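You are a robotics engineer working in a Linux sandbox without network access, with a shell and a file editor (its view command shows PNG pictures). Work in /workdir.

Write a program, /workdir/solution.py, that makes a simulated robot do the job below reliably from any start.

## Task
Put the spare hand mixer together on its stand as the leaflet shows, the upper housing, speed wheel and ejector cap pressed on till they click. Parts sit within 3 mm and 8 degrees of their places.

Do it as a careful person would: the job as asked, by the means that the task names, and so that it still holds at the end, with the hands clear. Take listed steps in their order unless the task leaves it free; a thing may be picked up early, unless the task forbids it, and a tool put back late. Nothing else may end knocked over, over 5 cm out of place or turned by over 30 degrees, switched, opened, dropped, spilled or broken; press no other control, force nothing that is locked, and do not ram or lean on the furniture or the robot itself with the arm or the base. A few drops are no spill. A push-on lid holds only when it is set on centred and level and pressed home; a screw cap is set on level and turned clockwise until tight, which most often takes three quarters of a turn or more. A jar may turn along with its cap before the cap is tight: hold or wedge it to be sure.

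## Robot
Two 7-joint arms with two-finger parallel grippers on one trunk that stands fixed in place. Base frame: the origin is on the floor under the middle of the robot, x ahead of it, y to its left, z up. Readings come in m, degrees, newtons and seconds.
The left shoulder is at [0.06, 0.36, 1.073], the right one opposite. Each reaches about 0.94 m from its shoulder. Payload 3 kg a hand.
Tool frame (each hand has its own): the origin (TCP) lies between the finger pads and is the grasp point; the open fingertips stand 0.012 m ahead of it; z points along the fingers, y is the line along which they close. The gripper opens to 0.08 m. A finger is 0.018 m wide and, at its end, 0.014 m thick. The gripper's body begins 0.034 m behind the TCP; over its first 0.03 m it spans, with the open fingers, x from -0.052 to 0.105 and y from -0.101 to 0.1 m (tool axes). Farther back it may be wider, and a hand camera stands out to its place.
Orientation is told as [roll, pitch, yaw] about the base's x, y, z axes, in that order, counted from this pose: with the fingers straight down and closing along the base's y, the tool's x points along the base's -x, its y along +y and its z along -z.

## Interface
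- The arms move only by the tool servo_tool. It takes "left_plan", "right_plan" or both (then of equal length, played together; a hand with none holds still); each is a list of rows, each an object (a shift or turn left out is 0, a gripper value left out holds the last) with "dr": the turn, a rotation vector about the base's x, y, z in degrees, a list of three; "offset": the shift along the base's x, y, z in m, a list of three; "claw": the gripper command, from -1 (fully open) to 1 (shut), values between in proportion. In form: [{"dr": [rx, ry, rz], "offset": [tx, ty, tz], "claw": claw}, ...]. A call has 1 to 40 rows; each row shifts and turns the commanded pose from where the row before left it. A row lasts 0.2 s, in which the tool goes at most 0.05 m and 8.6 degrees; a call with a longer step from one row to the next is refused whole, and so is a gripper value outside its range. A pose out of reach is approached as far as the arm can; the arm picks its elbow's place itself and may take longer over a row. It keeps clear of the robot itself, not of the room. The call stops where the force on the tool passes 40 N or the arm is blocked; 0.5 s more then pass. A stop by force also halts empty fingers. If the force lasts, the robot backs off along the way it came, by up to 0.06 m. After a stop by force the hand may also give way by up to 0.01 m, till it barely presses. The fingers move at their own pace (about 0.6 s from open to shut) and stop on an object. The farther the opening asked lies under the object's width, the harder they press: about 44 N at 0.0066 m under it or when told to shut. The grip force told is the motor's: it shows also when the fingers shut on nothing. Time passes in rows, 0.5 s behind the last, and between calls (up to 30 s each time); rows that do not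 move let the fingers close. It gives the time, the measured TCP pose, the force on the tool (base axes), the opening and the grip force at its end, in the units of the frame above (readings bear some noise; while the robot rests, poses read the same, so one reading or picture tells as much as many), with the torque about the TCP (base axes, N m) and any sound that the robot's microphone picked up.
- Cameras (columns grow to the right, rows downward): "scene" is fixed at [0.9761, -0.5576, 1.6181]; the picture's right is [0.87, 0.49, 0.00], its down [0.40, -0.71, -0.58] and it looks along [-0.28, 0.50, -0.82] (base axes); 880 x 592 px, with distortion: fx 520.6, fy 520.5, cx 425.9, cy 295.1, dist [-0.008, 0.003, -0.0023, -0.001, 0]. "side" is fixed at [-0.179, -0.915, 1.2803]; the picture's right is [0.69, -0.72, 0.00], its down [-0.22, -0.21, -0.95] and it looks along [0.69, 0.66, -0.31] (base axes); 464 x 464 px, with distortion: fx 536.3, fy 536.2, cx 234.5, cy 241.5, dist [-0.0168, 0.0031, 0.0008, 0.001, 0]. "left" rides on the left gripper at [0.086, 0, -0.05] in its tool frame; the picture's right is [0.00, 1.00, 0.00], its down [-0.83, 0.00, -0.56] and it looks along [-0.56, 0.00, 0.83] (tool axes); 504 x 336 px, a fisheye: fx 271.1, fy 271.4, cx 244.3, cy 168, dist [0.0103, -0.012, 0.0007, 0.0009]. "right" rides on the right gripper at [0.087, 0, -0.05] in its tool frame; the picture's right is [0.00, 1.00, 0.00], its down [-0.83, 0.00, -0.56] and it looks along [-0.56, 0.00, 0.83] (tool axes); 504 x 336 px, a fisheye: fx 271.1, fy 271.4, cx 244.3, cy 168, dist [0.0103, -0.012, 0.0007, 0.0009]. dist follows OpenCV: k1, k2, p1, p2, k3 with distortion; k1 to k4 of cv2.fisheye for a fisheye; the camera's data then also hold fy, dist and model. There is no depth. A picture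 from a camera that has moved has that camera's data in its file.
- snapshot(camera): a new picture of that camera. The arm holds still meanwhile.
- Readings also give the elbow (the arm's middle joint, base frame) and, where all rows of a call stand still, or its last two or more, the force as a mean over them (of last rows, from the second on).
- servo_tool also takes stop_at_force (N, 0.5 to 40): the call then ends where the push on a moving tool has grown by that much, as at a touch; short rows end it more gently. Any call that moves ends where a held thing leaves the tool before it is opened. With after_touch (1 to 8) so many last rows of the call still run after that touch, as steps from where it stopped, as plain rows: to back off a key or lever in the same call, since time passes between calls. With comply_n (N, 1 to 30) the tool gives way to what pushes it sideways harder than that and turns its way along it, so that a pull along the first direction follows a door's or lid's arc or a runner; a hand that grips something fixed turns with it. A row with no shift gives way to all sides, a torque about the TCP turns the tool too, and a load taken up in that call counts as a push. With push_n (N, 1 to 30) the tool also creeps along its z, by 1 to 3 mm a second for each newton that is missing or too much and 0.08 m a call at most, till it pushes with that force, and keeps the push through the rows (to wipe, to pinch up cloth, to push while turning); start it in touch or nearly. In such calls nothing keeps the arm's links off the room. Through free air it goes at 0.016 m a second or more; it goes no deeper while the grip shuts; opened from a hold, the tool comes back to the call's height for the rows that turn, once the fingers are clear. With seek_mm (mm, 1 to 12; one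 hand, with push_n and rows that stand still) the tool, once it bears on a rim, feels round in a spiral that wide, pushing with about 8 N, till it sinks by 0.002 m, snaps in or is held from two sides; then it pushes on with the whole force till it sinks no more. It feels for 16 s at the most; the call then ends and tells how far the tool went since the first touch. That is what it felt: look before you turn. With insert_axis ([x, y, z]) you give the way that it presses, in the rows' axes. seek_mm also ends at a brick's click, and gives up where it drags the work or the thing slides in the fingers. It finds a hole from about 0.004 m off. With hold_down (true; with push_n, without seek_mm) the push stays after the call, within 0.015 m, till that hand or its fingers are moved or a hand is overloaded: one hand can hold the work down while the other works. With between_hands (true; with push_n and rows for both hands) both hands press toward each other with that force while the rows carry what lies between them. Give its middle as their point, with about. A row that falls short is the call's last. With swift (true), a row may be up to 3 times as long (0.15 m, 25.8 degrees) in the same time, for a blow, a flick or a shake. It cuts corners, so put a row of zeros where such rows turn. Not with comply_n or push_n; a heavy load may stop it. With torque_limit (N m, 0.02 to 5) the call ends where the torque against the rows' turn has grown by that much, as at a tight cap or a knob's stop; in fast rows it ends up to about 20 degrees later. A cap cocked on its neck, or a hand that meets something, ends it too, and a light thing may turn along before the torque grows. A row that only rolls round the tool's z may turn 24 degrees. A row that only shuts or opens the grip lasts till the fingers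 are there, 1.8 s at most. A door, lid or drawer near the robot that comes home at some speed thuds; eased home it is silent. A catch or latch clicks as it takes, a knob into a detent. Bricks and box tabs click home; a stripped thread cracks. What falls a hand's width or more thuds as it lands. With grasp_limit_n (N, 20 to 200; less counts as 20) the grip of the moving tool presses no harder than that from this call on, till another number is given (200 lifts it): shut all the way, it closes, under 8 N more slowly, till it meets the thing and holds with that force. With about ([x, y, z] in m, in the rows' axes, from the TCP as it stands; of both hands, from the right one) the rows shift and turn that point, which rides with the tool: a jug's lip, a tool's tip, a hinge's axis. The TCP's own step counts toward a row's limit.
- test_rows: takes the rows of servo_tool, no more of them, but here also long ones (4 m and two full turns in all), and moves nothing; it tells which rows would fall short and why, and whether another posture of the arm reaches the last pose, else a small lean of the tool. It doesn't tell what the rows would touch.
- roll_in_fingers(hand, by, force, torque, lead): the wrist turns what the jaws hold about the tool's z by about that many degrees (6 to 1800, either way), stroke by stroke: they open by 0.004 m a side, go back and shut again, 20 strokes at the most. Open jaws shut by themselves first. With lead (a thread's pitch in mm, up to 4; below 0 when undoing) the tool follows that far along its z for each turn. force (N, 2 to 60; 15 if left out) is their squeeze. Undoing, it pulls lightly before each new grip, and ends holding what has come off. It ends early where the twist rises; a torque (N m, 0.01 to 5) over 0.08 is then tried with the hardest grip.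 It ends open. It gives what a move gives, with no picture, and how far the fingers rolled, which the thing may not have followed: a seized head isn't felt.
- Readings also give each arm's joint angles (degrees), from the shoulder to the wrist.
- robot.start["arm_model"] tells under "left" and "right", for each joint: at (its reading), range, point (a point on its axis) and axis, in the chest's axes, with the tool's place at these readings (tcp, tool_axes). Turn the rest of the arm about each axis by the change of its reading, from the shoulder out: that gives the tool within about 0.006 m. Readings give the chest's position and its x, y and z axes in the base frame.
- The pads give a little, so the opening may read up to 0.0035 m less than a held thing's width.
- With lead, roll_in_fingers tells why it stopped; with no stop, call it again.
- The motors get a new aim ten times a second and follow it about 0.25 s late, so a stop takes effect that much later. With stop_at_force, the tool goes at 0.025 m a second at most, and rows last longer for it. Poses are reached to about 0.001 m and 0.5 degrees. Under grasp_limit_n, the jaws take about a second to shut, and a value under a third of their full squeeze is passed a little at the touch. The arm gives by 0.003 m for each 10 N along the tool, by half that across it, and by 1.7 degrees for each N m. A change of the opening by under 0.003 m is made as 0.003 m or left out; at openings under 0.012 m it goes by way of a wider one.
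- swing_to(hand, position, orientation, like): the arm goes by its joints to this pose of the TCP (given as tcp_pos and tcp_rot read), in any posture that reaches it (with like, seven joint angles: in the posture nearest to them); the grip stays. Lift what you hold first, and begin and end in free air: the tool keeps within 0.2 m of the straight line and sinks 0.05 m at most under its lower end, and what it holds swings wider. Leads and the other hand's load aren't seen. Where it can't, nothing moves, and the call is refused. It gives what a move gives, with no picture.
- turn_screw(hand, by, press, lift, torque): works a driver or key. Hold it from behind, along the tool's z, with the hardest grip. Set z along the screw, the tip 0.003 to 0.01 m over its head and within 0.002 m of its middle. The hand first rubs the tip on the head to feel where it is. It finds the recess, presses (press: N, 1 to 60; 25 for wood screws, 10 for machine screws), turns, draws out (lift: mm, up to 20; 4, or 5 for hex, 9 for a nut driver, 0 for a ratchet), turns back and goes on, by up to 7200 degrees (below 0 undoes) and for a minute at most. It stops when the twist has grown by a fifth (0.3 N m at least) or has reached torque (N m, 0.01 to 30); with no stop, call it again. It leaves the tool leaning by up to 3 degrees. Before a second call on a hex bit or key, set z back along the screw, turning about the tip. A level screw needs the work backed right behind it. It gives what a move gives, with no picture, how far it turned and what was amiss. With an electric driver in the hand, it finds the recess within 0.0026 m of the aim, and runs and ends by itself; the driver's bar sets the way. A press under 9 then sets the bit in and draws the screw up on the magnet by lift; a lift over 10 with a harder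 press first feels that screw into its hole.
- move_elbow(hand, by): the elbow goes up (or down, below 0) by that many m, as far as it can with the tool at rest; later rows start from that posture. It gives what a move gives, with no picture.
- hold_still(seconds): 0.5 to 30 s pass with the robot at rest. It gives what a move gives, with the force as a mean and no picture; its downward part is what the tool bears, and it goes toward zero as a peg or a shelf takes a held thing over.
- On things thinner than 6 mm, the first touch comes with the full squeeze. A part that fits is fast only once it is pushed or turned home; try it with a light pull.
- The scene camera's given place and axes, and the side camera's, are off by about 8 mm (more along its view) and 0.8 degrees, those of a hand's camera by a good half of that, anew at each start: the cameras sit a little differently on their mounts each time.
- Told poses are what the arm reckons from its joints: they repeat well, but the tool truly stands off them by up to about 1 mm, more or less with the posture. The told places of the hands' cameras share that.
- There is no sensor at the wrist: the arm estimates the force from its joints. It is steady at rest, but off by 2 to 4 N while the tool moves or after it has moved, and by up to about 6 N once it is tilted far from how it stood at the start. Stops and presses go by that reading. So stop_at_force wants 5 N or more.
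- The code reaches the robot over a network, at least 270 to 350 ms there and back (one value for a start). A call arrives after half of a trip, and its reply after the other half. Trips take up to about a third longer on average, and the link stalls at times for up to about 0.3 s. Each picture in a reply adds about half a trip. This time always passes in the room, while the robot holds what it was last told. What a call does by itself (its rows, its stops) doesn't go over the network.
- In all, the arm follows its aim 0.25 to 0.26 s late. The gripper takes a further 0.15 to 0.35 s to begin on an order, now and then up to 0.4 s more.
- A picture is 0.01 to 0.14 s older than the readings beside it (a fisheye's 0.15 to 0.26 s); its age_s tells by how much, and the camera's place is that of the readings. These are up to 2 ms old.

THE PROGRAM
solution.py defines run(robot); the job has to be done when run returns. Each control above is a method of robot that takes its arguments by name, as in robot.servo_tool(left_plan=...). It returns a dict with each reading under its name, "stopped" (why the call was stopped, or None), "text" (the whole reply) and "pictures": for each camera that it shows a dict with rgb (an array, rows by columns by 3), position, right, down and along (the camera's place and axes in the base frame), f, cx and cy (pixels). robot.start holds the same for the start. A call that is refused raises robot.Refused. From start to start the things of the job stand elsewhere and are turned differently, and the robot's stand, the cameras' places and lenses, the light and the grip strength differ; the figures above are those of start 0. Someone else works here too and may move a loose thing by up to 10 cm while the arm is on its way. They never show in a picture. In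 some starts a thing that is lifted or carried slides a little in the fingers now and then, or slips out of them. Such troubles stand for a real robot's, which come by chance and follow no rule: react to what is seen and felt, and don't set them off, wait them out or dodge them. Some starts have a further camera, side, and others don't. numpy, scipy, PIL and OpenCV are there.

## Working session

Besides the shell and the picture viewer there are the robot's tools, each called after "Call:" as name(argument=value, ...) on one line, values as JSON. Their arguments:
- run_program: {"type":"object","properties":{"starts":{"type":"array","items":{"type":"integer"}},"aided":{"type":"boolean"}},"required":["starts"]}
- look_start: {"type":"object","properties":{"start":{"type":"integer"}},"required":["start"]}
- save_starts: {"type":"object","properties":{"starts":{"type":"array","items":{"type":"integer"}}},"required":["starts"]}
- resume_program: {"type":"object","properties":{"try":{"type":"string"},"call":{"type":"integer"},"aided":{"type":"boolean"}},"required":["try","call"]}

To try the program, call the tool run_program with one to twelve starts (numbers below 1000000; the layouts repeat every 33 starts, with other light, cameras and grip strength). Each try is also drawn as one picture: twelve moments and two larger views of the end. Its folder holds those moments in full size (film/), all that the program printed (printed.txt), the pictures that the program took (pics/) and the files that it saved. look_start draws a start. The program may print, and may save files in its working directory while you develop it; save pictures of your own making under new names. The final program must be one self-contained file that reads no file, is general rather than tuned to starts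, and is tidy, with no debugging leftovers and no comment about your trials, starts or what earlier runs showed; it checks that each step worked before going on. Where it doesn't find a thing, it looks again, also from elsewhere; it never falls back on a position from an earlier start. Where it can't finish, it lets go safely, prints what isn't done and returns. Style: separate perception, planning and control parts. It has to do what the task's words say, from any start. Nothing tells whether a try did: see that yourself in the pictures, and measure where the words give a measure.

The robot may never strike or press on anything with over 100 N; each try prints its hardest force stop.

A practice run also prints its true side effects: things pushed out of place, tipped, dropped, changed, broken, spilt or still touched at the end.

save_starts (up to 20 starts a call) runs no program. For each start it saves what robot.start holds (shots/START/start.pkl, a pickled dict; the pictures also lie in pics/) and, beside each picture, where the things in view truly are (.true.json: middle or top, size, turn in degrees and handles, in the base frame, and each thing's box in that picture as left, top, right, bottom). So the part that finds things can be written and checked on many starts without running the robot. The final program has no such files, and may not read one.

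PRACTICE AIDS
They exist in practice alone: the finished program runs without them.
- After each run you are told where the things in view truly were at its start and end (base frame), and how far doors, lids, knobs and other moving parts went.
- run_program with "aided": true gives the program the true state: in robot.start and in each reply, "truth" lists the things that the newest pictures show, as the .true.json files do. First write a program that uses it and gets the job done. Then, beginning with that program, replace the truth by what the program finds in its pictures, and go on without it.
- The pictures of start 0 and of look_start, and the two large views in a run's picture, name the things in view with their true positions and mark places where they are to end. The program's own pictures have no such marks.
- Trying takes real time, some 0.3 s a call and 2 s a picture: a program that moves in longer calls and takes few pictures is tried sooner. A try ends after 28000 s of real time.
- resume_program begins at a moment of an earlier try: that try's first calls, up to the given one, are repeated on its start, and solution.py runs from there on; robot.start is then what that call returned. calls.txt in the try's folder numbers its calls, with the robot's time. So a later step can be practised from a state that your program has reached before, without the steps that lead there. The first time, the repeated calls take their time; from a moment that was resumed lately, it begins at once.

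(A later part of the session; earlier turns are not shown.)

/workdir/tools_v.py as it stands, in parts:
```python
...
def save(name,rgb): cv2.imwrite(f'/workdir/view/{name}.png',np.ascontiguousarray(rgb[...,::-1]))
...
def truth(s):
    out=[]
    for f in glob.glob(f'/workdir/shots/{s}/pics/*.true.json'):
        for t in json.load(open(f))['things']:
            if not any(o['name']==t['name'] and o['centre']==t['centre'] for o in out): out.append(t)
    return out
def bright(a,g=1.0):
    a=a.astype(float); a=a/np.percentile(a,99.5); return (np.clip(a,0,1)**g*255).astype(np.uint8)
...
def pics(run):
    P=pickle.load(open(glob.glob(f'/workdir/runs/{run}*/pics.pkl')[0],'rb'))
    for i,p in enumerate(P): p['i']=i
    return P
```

View /workdir/view/a.png

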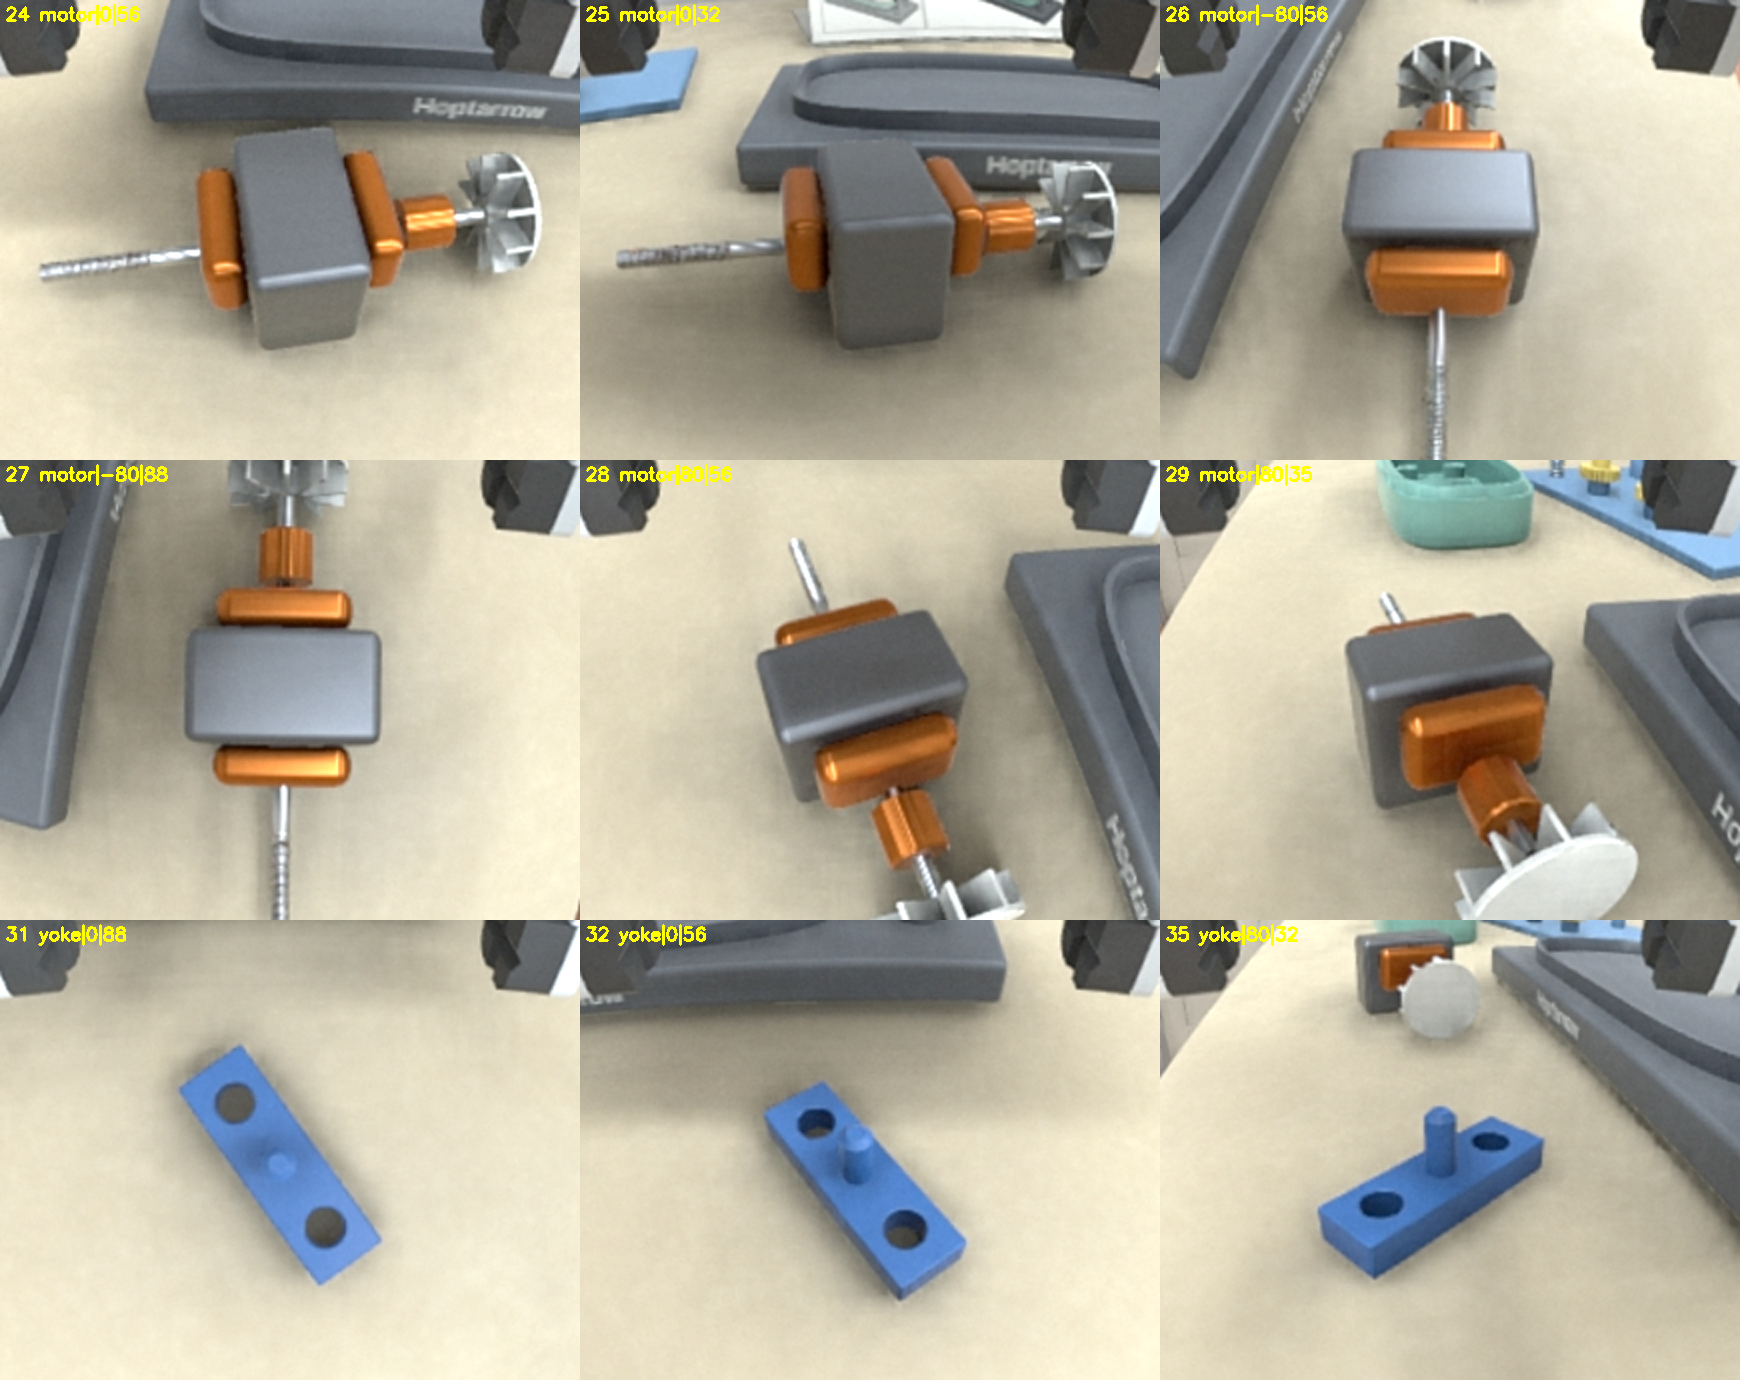

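View /workdir/view/b.png

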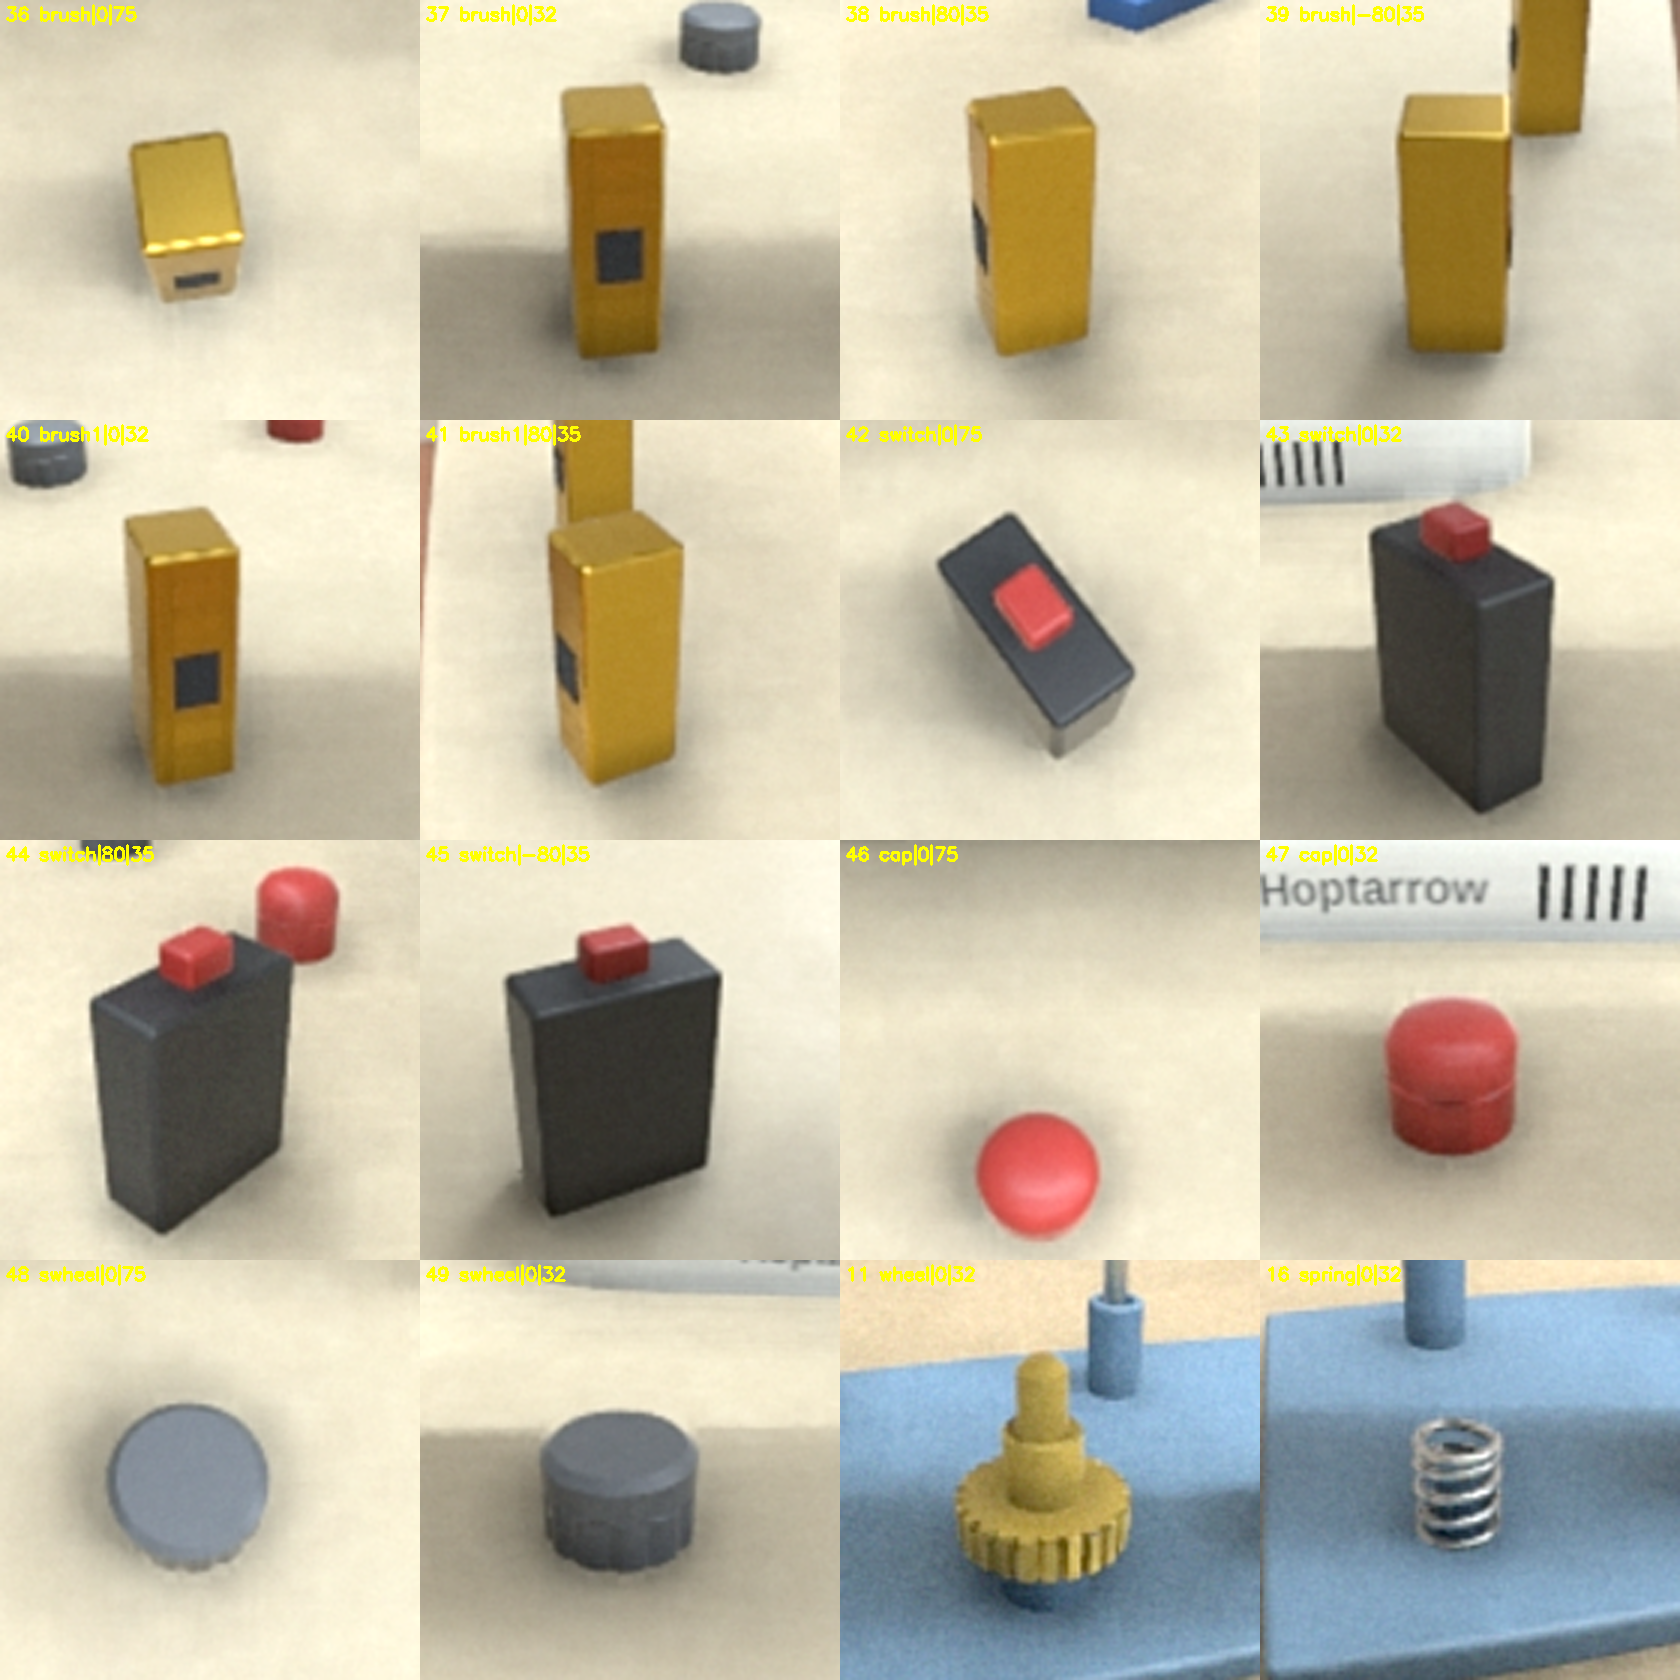

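View /workdir/view/c.png

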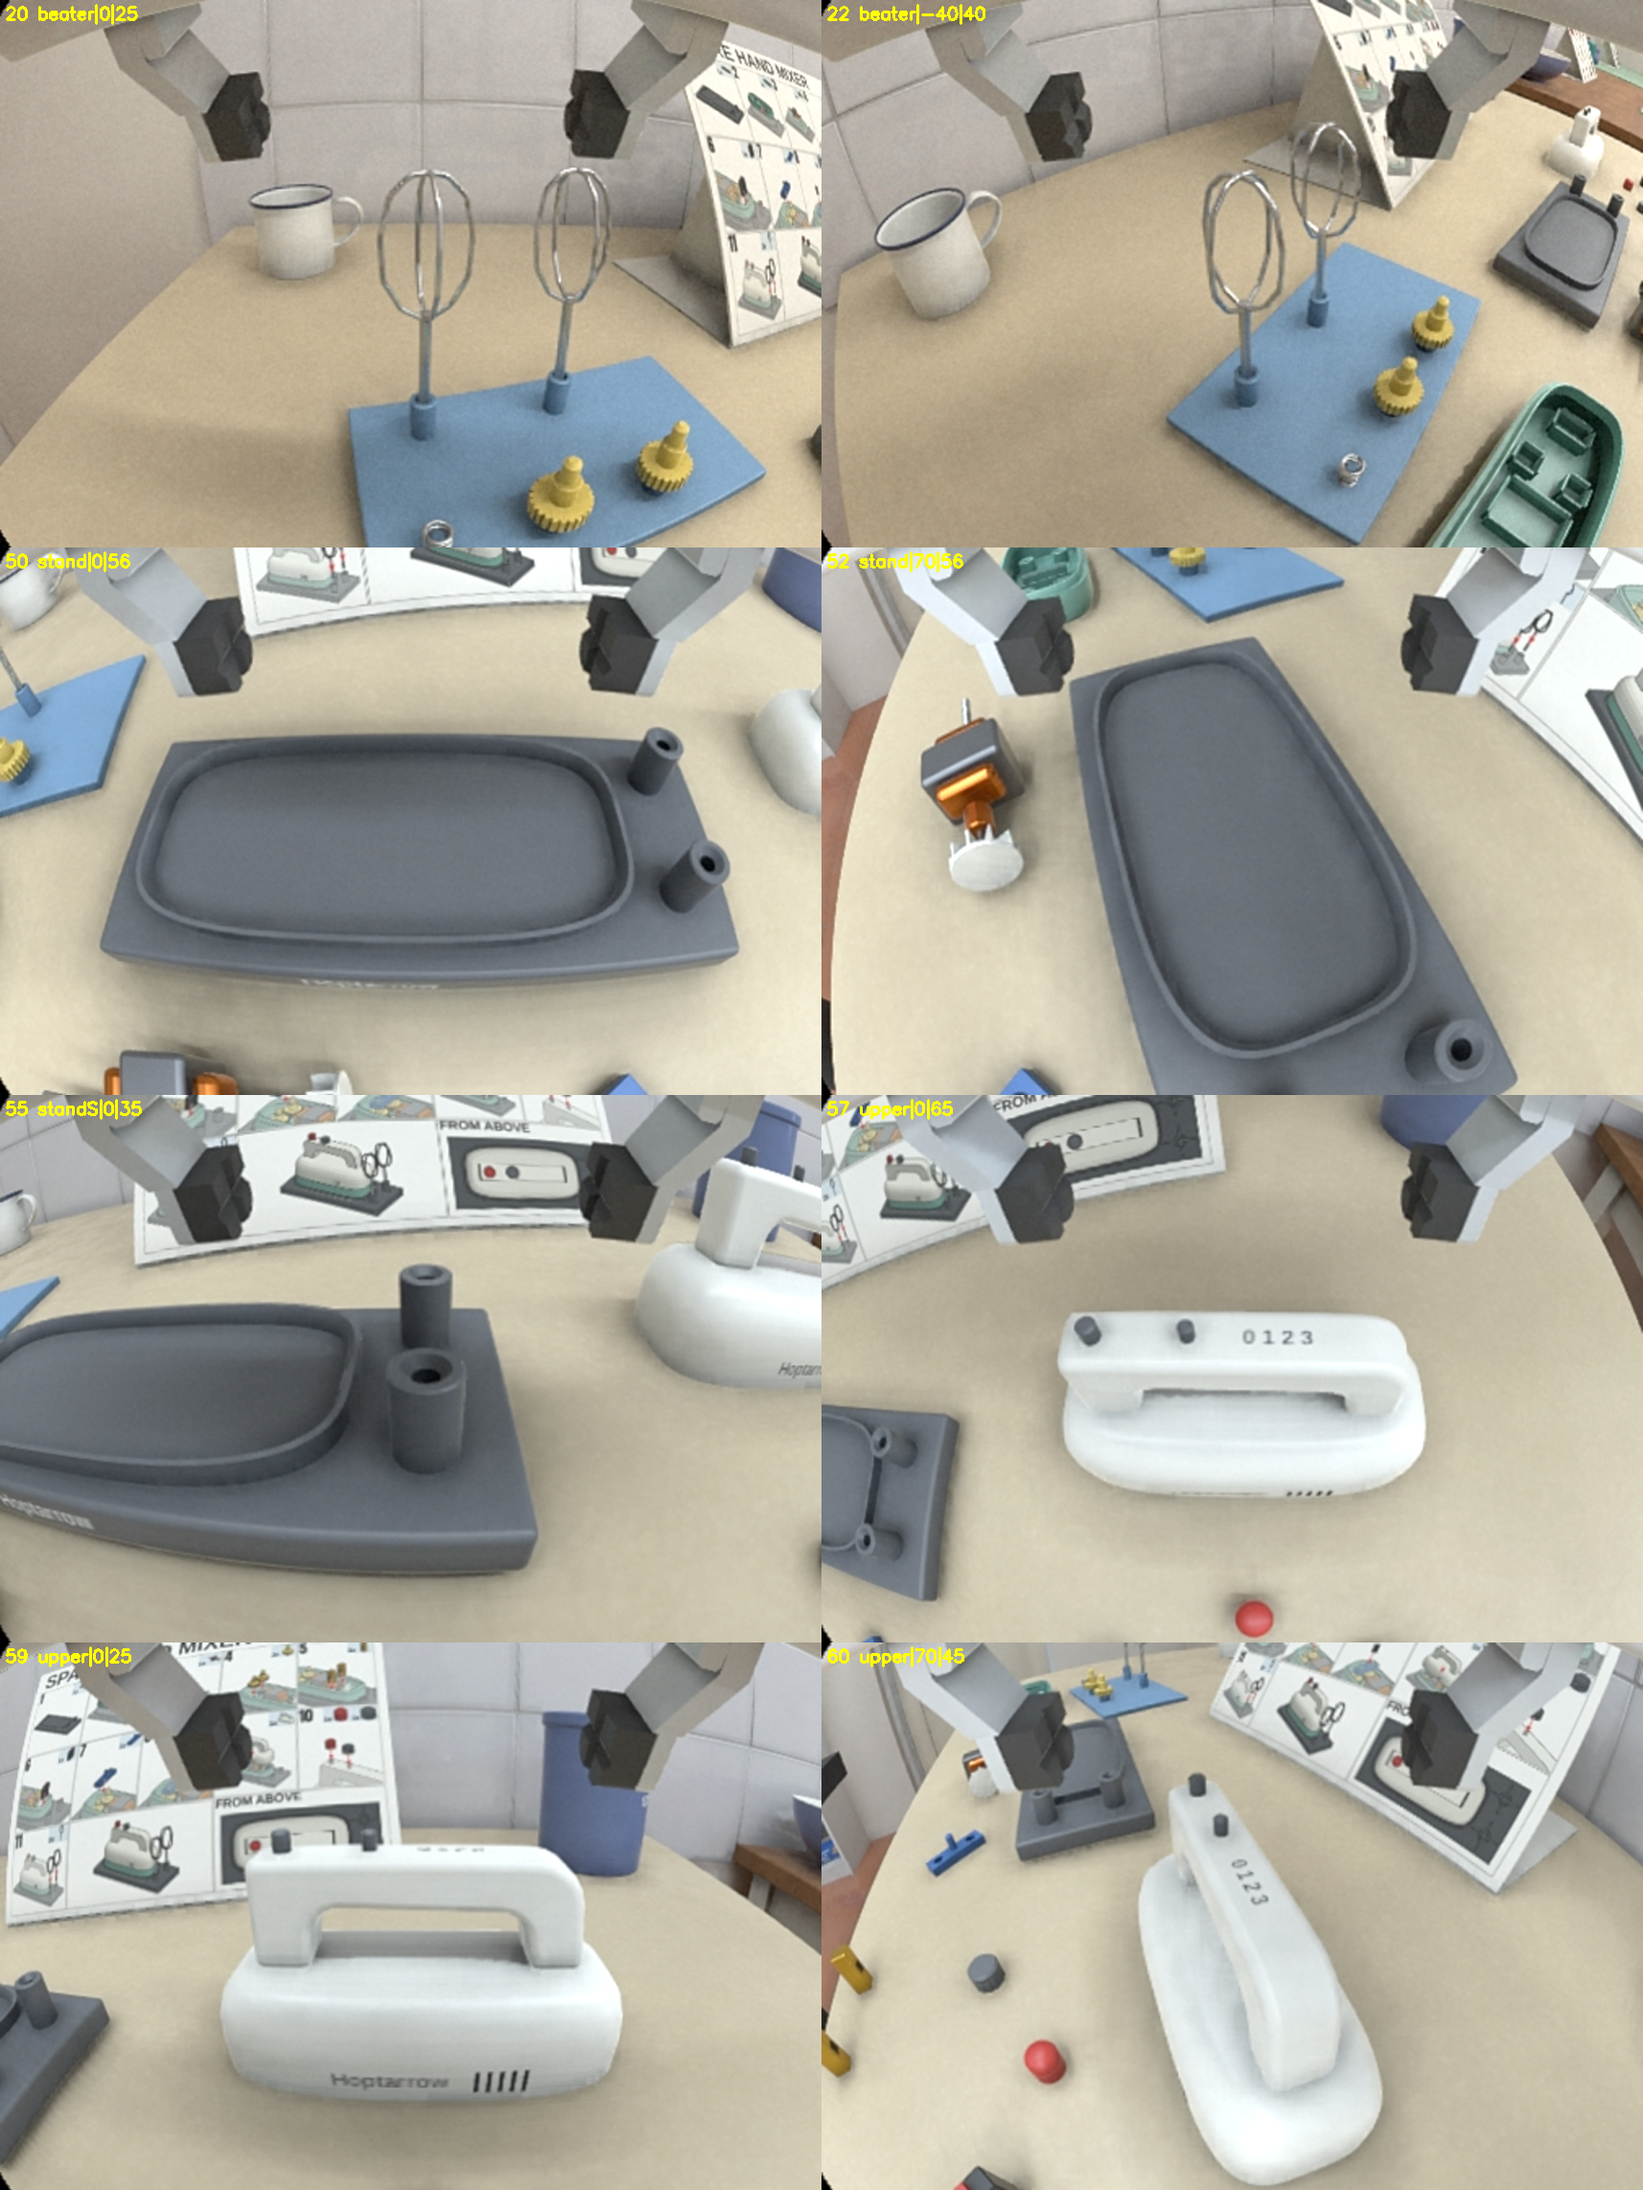

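```bash
mkdir -p /workdir/src; cd /workdir; cat > src/a_geometry.py <<'E'
"""Assembles the spare hand mixer on its stand, in the order of the leaflet.

Lengths are in mm and angles in degrees; poses are 4 x 4 matrices in the robot's base frame.
The file has five parts: geometry, part models, perception, planning and control.
"""
import cv2
import numpy as np
from scipy import ndimage
from scipy.spatial.transform import Rotation

# ======================================================================================
# Geometry
# ======================================================================================

UP = np.array([0.0, 0.0, 1.0])


def shift(x=0.0, y=0.0, z=0.0):
    pose = np.eye(4)
    pose[:3, 3] = x, y, z
    return pose


def turn(x=0.0, y=0.0, z=0.0):
    """The pose of a rotation vector."""
    pose = np.eye(4)
    pose[:3, :3] = Rotation.from_rotvec([x, y, z], degrees=True).as_matrix()
    return pose


def inverse(pose):
    result = np.eye(4)
    result[:3, :3] = pose[:3, :3].T
    result[:3, 3] = -pose[:3, :3].T @ pose[:3, 3]
    return result


def apply(pose, points):
    return np.asarray(points, float) @ pose[:3, :3].T + pose[:3, 3]


def unit(vectors):
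    vectors = np.asarray(vectors, float)
    return vectors / np.maximum(np.linalg.norm(vectors, axis=-1, keepdims=True), 1e-12)


def wrap(angle, period=360.0):
    return (angle + period / 2) % period - period / 2


def rotation_vector(matrix):
    return Rotation.from_matrix(matrix[:3, :3]).as_rotvec(degrees=True)


def heading(pose):
    return np.degrees(np.arctan2(pose[1, 0], pose[0, 0]))


def angle_between(a, b):
    return np.degrees(np.arccos(np.clip(unit(a) @ unit(b), -1, 1)))


def lean(pose):
    return angle_between(pose[:3, 2], UP)


def distance(a, b):
    return np.linalg.norm(a[:3, 3] - b[:3, 3])


def nudged(pose, step):
    """The pose shifted by step[:3] and turned about its origin by step[3:], in the parent's axes."""
    result = turn(*step[3:]) @ pose
    result[:3, 3] = pose[:3, 3] + step[:3]
    return result


def difference(pose, reference):
    """The step that nudges the reference onto the pose."""
    return np.r_[pose[:3, 3] - reference[:3, 3], rotation_vector(pose[:3, :3] @ reference[:3, :3].T)]
E
cat > src/b_mesh.py <<'E'


# ======================================================================================
# Part models
# ======================================================================================


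def circle(radius, z, count=20):
    angle = np.arange(count) * 2 * np.pi / count
    return np.c_[radius * np.cos(angle), radius * np.sin(angle), np.full(count, z)]


def rectangle(length, width, z, corner=0.0):
    a, b = length / 2, width / 2
    if corner == 0:
        return np.array([[a, b, z], [-a, b, z], [-a, -b, z], [a, -b, z]], float)
    points = []
    for quarter, (sx, sy) in enumerate([(1, 1), (-1, 1), (-1, -1), (1, -1)]):
        for angle in np.radians(90 * quarter + np.array([0, 45, 90])):
            points.append([sx * (a - corner) + corner * np.cos(angle),
                           sy * (b - corner) + corner * np.sin(angle), z])
    return np.array(points)


def oval(a, b, z, power, count=48):
    """A superellipse with half axes a and b."""
    angle = np.arange(count) * 2 * np.pi / count
    c, s = np.cos(angle), np.sin(angle)
    radius = (np.abs(c) ** power + np.abs(s) ** power) ** (-1 / power)
    return np.c_[a * radius * c, b * radius * s, np.full(count, z)]


class Shape:
    """A surface of quadrilaterals, with points along the edges that a camera may see."""

    SHARP = np.cos(np.radians(50))

    def __init__(self, spacing=1.5):
        self.spacing = spacing
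        self.quads = np.zeros((0, 4, 3))
        self.samples = np.zeros((0, 14))    # point, tangent, both faces' normals, crease and rim weight
        self.solids = []                    # the corners of each piece
        self.counts = None

    def loft(self, rings, at=np.eye(4), caps=(True, True), crease=1.0, rim=1.0):
        """Adds the skin over anticlockwise rings, listed up the outside and down the inside."""
        rings = apply(at, np.array(rings))
        after = np.roll(rings, -1, axis=1)
        quads = np.stack([rings[:-1], after[:-1], after[1:], rings[1:]], axis=2)
        normals = unit(np.cross(quads[:, :, 2] - quads[:, :, 0], quads[:, :, 3] - quads[:, :, 1]))
        axis = np.tile(at[:3, 2], (1, rings.shape[1], 1))
        below = np.concatenate([-axis if caps[0] else normals[:1], normals])
        above = np.concatenate([normals, axis if caps[1] else normals[-1:]])
        self.add_edges(rings, after, below, above, crease, rim)
        self.add_edges(rings[:-1], rings[1:], np.roll(normals, 1, axis=1), normals, crease, rim)
        faces = [self.quads, quads.reshape(-1, 4, 3)]
        for ring, capped in zip((rings[0][::-1], rings[-1]), caps):
            if capped:
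                faces.append(np.array([ring[[i, i + 1, -i - 2, -i - 1]] for i in range(len(ring) // 2 - 1)]))
        self.quads = np.concatenate(faces)
        self.solids.append(rings.reshape(-1, 3))
        return self

    def lathe(self, profile, at=np.eye(4), count=20, **options):
        return self.loft([circle(radius, z, count) for radius, z in profile], at, **options)

    def box(self, length, width, low, high, at=np.eye(4), fillet=0.0, **options):
        if fillet == 0:
            return self.loft([rectangle(length, width, z) for z in (low, high)], at, **options)
        steps = [(1.0, 0.0), (0.293, 0.293), (0.0, 1.0)]
        levels = [(inset, low + rise * fillet) for inset, rise in steps]
        levels += [(inset, high - rise * fillet) for inset, rise in steps[::-1]]
        return self.loft([rectangle(length - 2 * fillet * inset, width - 2 * fillet * inset, z,
                                    fillet * (1.01 - inset)) for inset, z in levels], at, **options)

    def outline(self, ring, at=np.eye(4), weight=1.0):
        """Adds a closed line that is drawn on a face whose normal is the z axis of at."""
        ring = apply(at, ring)
        normal = np.tile(at[:3, 2], (len(ring), 1))
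        self.add_edges(ring, np.roll(ring, -1, axis=0), normal, normal, weight, 0.0, drawn=True)
        return self

    def add_edges(self, starts, ends, left, right, crease, rim, drawn=False):
        starts, ends, left, right = (v.reshape(-1, 3) for v in (starts, ends, left, right))
        sharp = drawn | (np.sum(left * right, axis=1) < self.SHARP)
        counts = np.maximum(1, np.round(np.linalg.norm(ends - starts, axis=1) / self.spacing)).astype(int)
        counts = COUNT_HOOK(counts)
        edge = np.repeat(np.arange(len(counts)), counts)
        along = (np.arange(len(edge)) - np.repeat(np.cumsum(counts) - counts, counts) + 0.5) / counts[edge]
        span = (ends - starts)[edge]
        share = np.minimum(1, np.linalg.norm(span, axis=1) / counts[edge] / self.spacing)
        self.samples = np.concatenate([self.samples, np.c_[
            starts[edge] + along[:, None] * span, unit(span), left[edge], right[edge],
            crease * sharp[edge] * share, rim * share]])

    def edges_seen_from(self, eye):
        """Points, tangents, weights and outward directions (zero at creases) of edges that face the eye."""
        point, tangent, left, right = (self.samples[:, i:i + 3] for i in (0, 3, 6, 9))
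        a, b = (np.sum(normal * (eye - point), axis=1) > 0 for normal in (left, right))
        weight = np.where(a != b, self.samples[:, 13], self.samples[:, 12] * a)
        keep = weight > 0
        return point[keep], tangent[keep], weight[keep], ((left + right) * (a != b)[:, None])[keep]

    def hides(self, eye, points, slack=0.6):
        """Tells for each point whether this shape lies between it and the eye."""
        quads = self.quads - eye
        normal = np.cross(quads[:, 2] - quads[:, 0], quads[:, 3] - quads[:, 1])
        height = np.sum(normal * quads.mean(axis=1), axis=1)
        quads, normal, height = quads[height < 0], normal[height < 0], height[height < 0]
        reach = np.linalg.norm(points - eye, axis=1)
        rays = ((points - eye) / reach[:, None]).astype(np.float32)
        sides = np.cross(quads, np.roll(quads, -1, axis=1)).astype(np.float32)
        inside = rays @ sides[:, 0].T <= 0
        for side in (1, 2, 3):
            inside &= rays @ sides[:, side].T <= 0
        ray, face = np.nonzero(inside)
        slope = np.sum(rays[ray] * normal[face], axis=1)
        hit = (slope < 0) & (height[face] > slope * (reach[ray] - slack))
        return np.bincount(ray[hit], minlength=len(points)) > 0


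def COUNT_HOOK(counts):
    return counts
E
cat > dev.py <<'E'
"""development helpers"""
import glob,types,sys,pickle,json,cv2,numpy as np
from tools_v import *
np.set_printoptions(suppress=True,precision=2,linewidth=200)
def source(): return ''.join(open(f).read() for f in sorted(glob.glob('/workdir/src/*.py')))
exec(compile(source(),'SRC','exec'),globals())
E
cat > src/d_view.py <<'E'


# ======================================================================================
# Perception
# ======================================================================================


class View:
    """One picture with its camera; a hand camera's pose is its tool's pose times its mount."""

    def __init__(self, picture, tool=None, mount=None, opening=None):
        self.rgb = picture["rgb"].astype(np.float32)
        self.size = np.array(self.rgb.shape[1::-1])
        self.focal = np.array([picture["f"], picture.get("fy", picture["f"])])
        self.centre = np.array([picture["cx"], picture["cy"]])
        self.fisheye = picture.get("model") == "fisheye"
        self.dist = np.array(picture.get("dist", [0.0] * 5), float)
        told = np.eye(4)
        axes = np.array([picture["right"], picture["down"], picture["along"]]).T
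        told[:3, :3] = Rotation.from_matrix(axes).as_matrix()
        told[:3, 3] = 1000 * np.array(picture["position"])
        self.told = told
        self.tool = tool
        self.mount = mount
        self.opening = opening
        self.smooth = cv2.GaussianBlur(self.rgb, (0, 0), 0.7)

    @property
    def pose(self):
        return self.told if self.mount is None else self.tool @ self.mount.pose

    @property
    def eye(self):
        return self.pose[:3, 3]

    def project(self, points):
        local = apply(inverse(self.pose), points)
        flat, depth, k = local[..., :2], local[..., 2:], self.dist
        if self.fisheye:
            radius = np.maximum(np.linalg.norm(flat, axis=-1, keepdims=True), 1e-9)
            angle = np.minimum(np.arctan2(radius, depth), 1.5)
            flat = flat / radius * angle * np.polyval([k[3], k[2], k[1], k[0], 1], angle ** 2)
        else:
            flat = np.clip(flat / np.maximum(depth, 1.0), -2, 2)
            square = np.sum(flat ** 2, axis=-1, keepdims=True)
            cross = 2 * flat[..., :1] * flat[..., 1:]
            flat = (flat * np.polyval([k[4], k[1], k[0], 1], square)
                    + cross * k[[2, 3]] + (square + 2 * flat ** 2) * k[[3, 2]])
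        return flat * self.focal + self.centre

    def rays(self, pixels):
        flat, k = (np.asarray(pixels, float) - self.centre) / self.focal, self.dist
        if self.fisheye:
            bent = np.maximum(np.linalg.norm(flat, axis=-1, keepdims=True), 1e-9)
            angle = bent
            for _ in range(3):
                angle = bent / np.polyval([k[3], k[2], k[1], k[0], 1], angle ** 2)
            local = np.concatenate([flat / bent * np.sin(angle), np.cos(angle)], axis=-1)
        else:
            flat = flat / np.polyval([k[4], k[1], k[0], 1], np.sum(flat ** 2, axis=-1, keepdims=True))
            local = unit(np.concatenate([flat, np.ones_like(flat[..., :1])], axis=-1))
        return local @ self.pose[:3, :3].T

    def on_level(self, pixels, z):
        """Where the rays through these pixels meet the height z."""
        rays = self.rays(pixels)
        return self.eye + rays * (z - self.eye[2]) / np.minimum(rays[..., 2:], -1e-3)

    def shows(self, pixels, border=3):
        inside = np.all((pixels >= border) & (pixels <= self.size - 1 - border), axis=-1)
        return inside & (np.linalg.norm((pixels - self.centre) / self.focal, axis=-1) < 1.0)


def sample(image, pixels):
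    """The image's values at a two-dimensional array of pixels."""
    pixels = pixels.astype(np.float32)
    return cv2.remap(image, pixels[..., 0], pixels[..., 1], cv2.INTER_LINEAR, borderMode=cv2.BORDER_REPLICATE)
E
cat >> dev.py <<'E'
def plan_view(v,T,z,hx,hy,k=4,grid=10):
    """rectified view on the plane z of frame T"""
    xs=np.arange(-hx,hx,1/k);ys=np.arange(hy,-hy,-1/k);X,Y=np.meshgrid(xs,ys)
    im=bright(sample(v.rgb,v.project(apply(T,np.dstack([X,Y,X*0+z])))),0.8).copy()
    o=im.copy()
    for x in range(-(hx//grid)*grid,hx,grid):
        cv2.line(o,(int((x+hx)*k),0),(int((x+hx)*k),im.shape[0]),(255,0,0) if x%50==0 else (255,255,255),1)
        if x%(2*grid)==0: cv2.putText(im,str(x),(int((x+hx)*k)+2,12),0,0.4,(255,0,255),1)
    for y in range(-(hy//grid)*grid,hy,grid):
        cv2.line(o,(0,int((hy-y)*k)),(im.shape[1],int((hy-y)*k)),(255,0,0) if y%50==0 else (255,255,255),1)
        if y%(2*grid)==0: cv2.putText(im,str(y),(2,int((hy-y)*k)-2),0,0.4,(255,0,255),1)
    return cv2.addWeighted(im,0.75,o,0.25,0)
def tpose(t): return shift(t['centre'][0]*1000,t['centre'][1]*1000,t['foot_top_z'][0]*1000)@turn(z=t['yaw'])
def tget(T,name,i=0): return tpose([t for t in T if t['name']==name][i])
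E
python3 -c "
from dev import *
P=pics('006');T=truth(15)
ims=[plan_view(View(P[50]),tget(T,'mixer stand'),24,140,65),plan_view(View(P[54]),tget(T,'mixer stand'),46,140,65),plan_view(View(P[3]),tget(T,'lower mixer housing'),16,140,50)]
save('a',np.vstack(ims))
for p in (P[0],P[3],P[30],P[50]):
    v=View(p);h=p['cam'];r=p['read'];Tt=shift(*np.array(r[h+'_tcp_pos'])*1000);Tt[:3,:3]=Rotation.from_euler('xyz',r[h+'_tcp_rot'],degrees=True).as_matrix()@np.diag([-1,1,-1])
    M=inverse(Tt)@v.told;print(M[:3,3],rotation_vector(M))
"
```

```text
[ 85.56  -0.01 -50.05] [-26.72 -26.87  86.98]
[ 85.97   0.67 -50.35] [-26.86 -26.86  87.  ]
[ 87.38   0.2  -49.96] [-26.88 -26.87  87.06]
[ 86.25   0.69 -49.6 ] [-26.73 -26.92  87.03]
```

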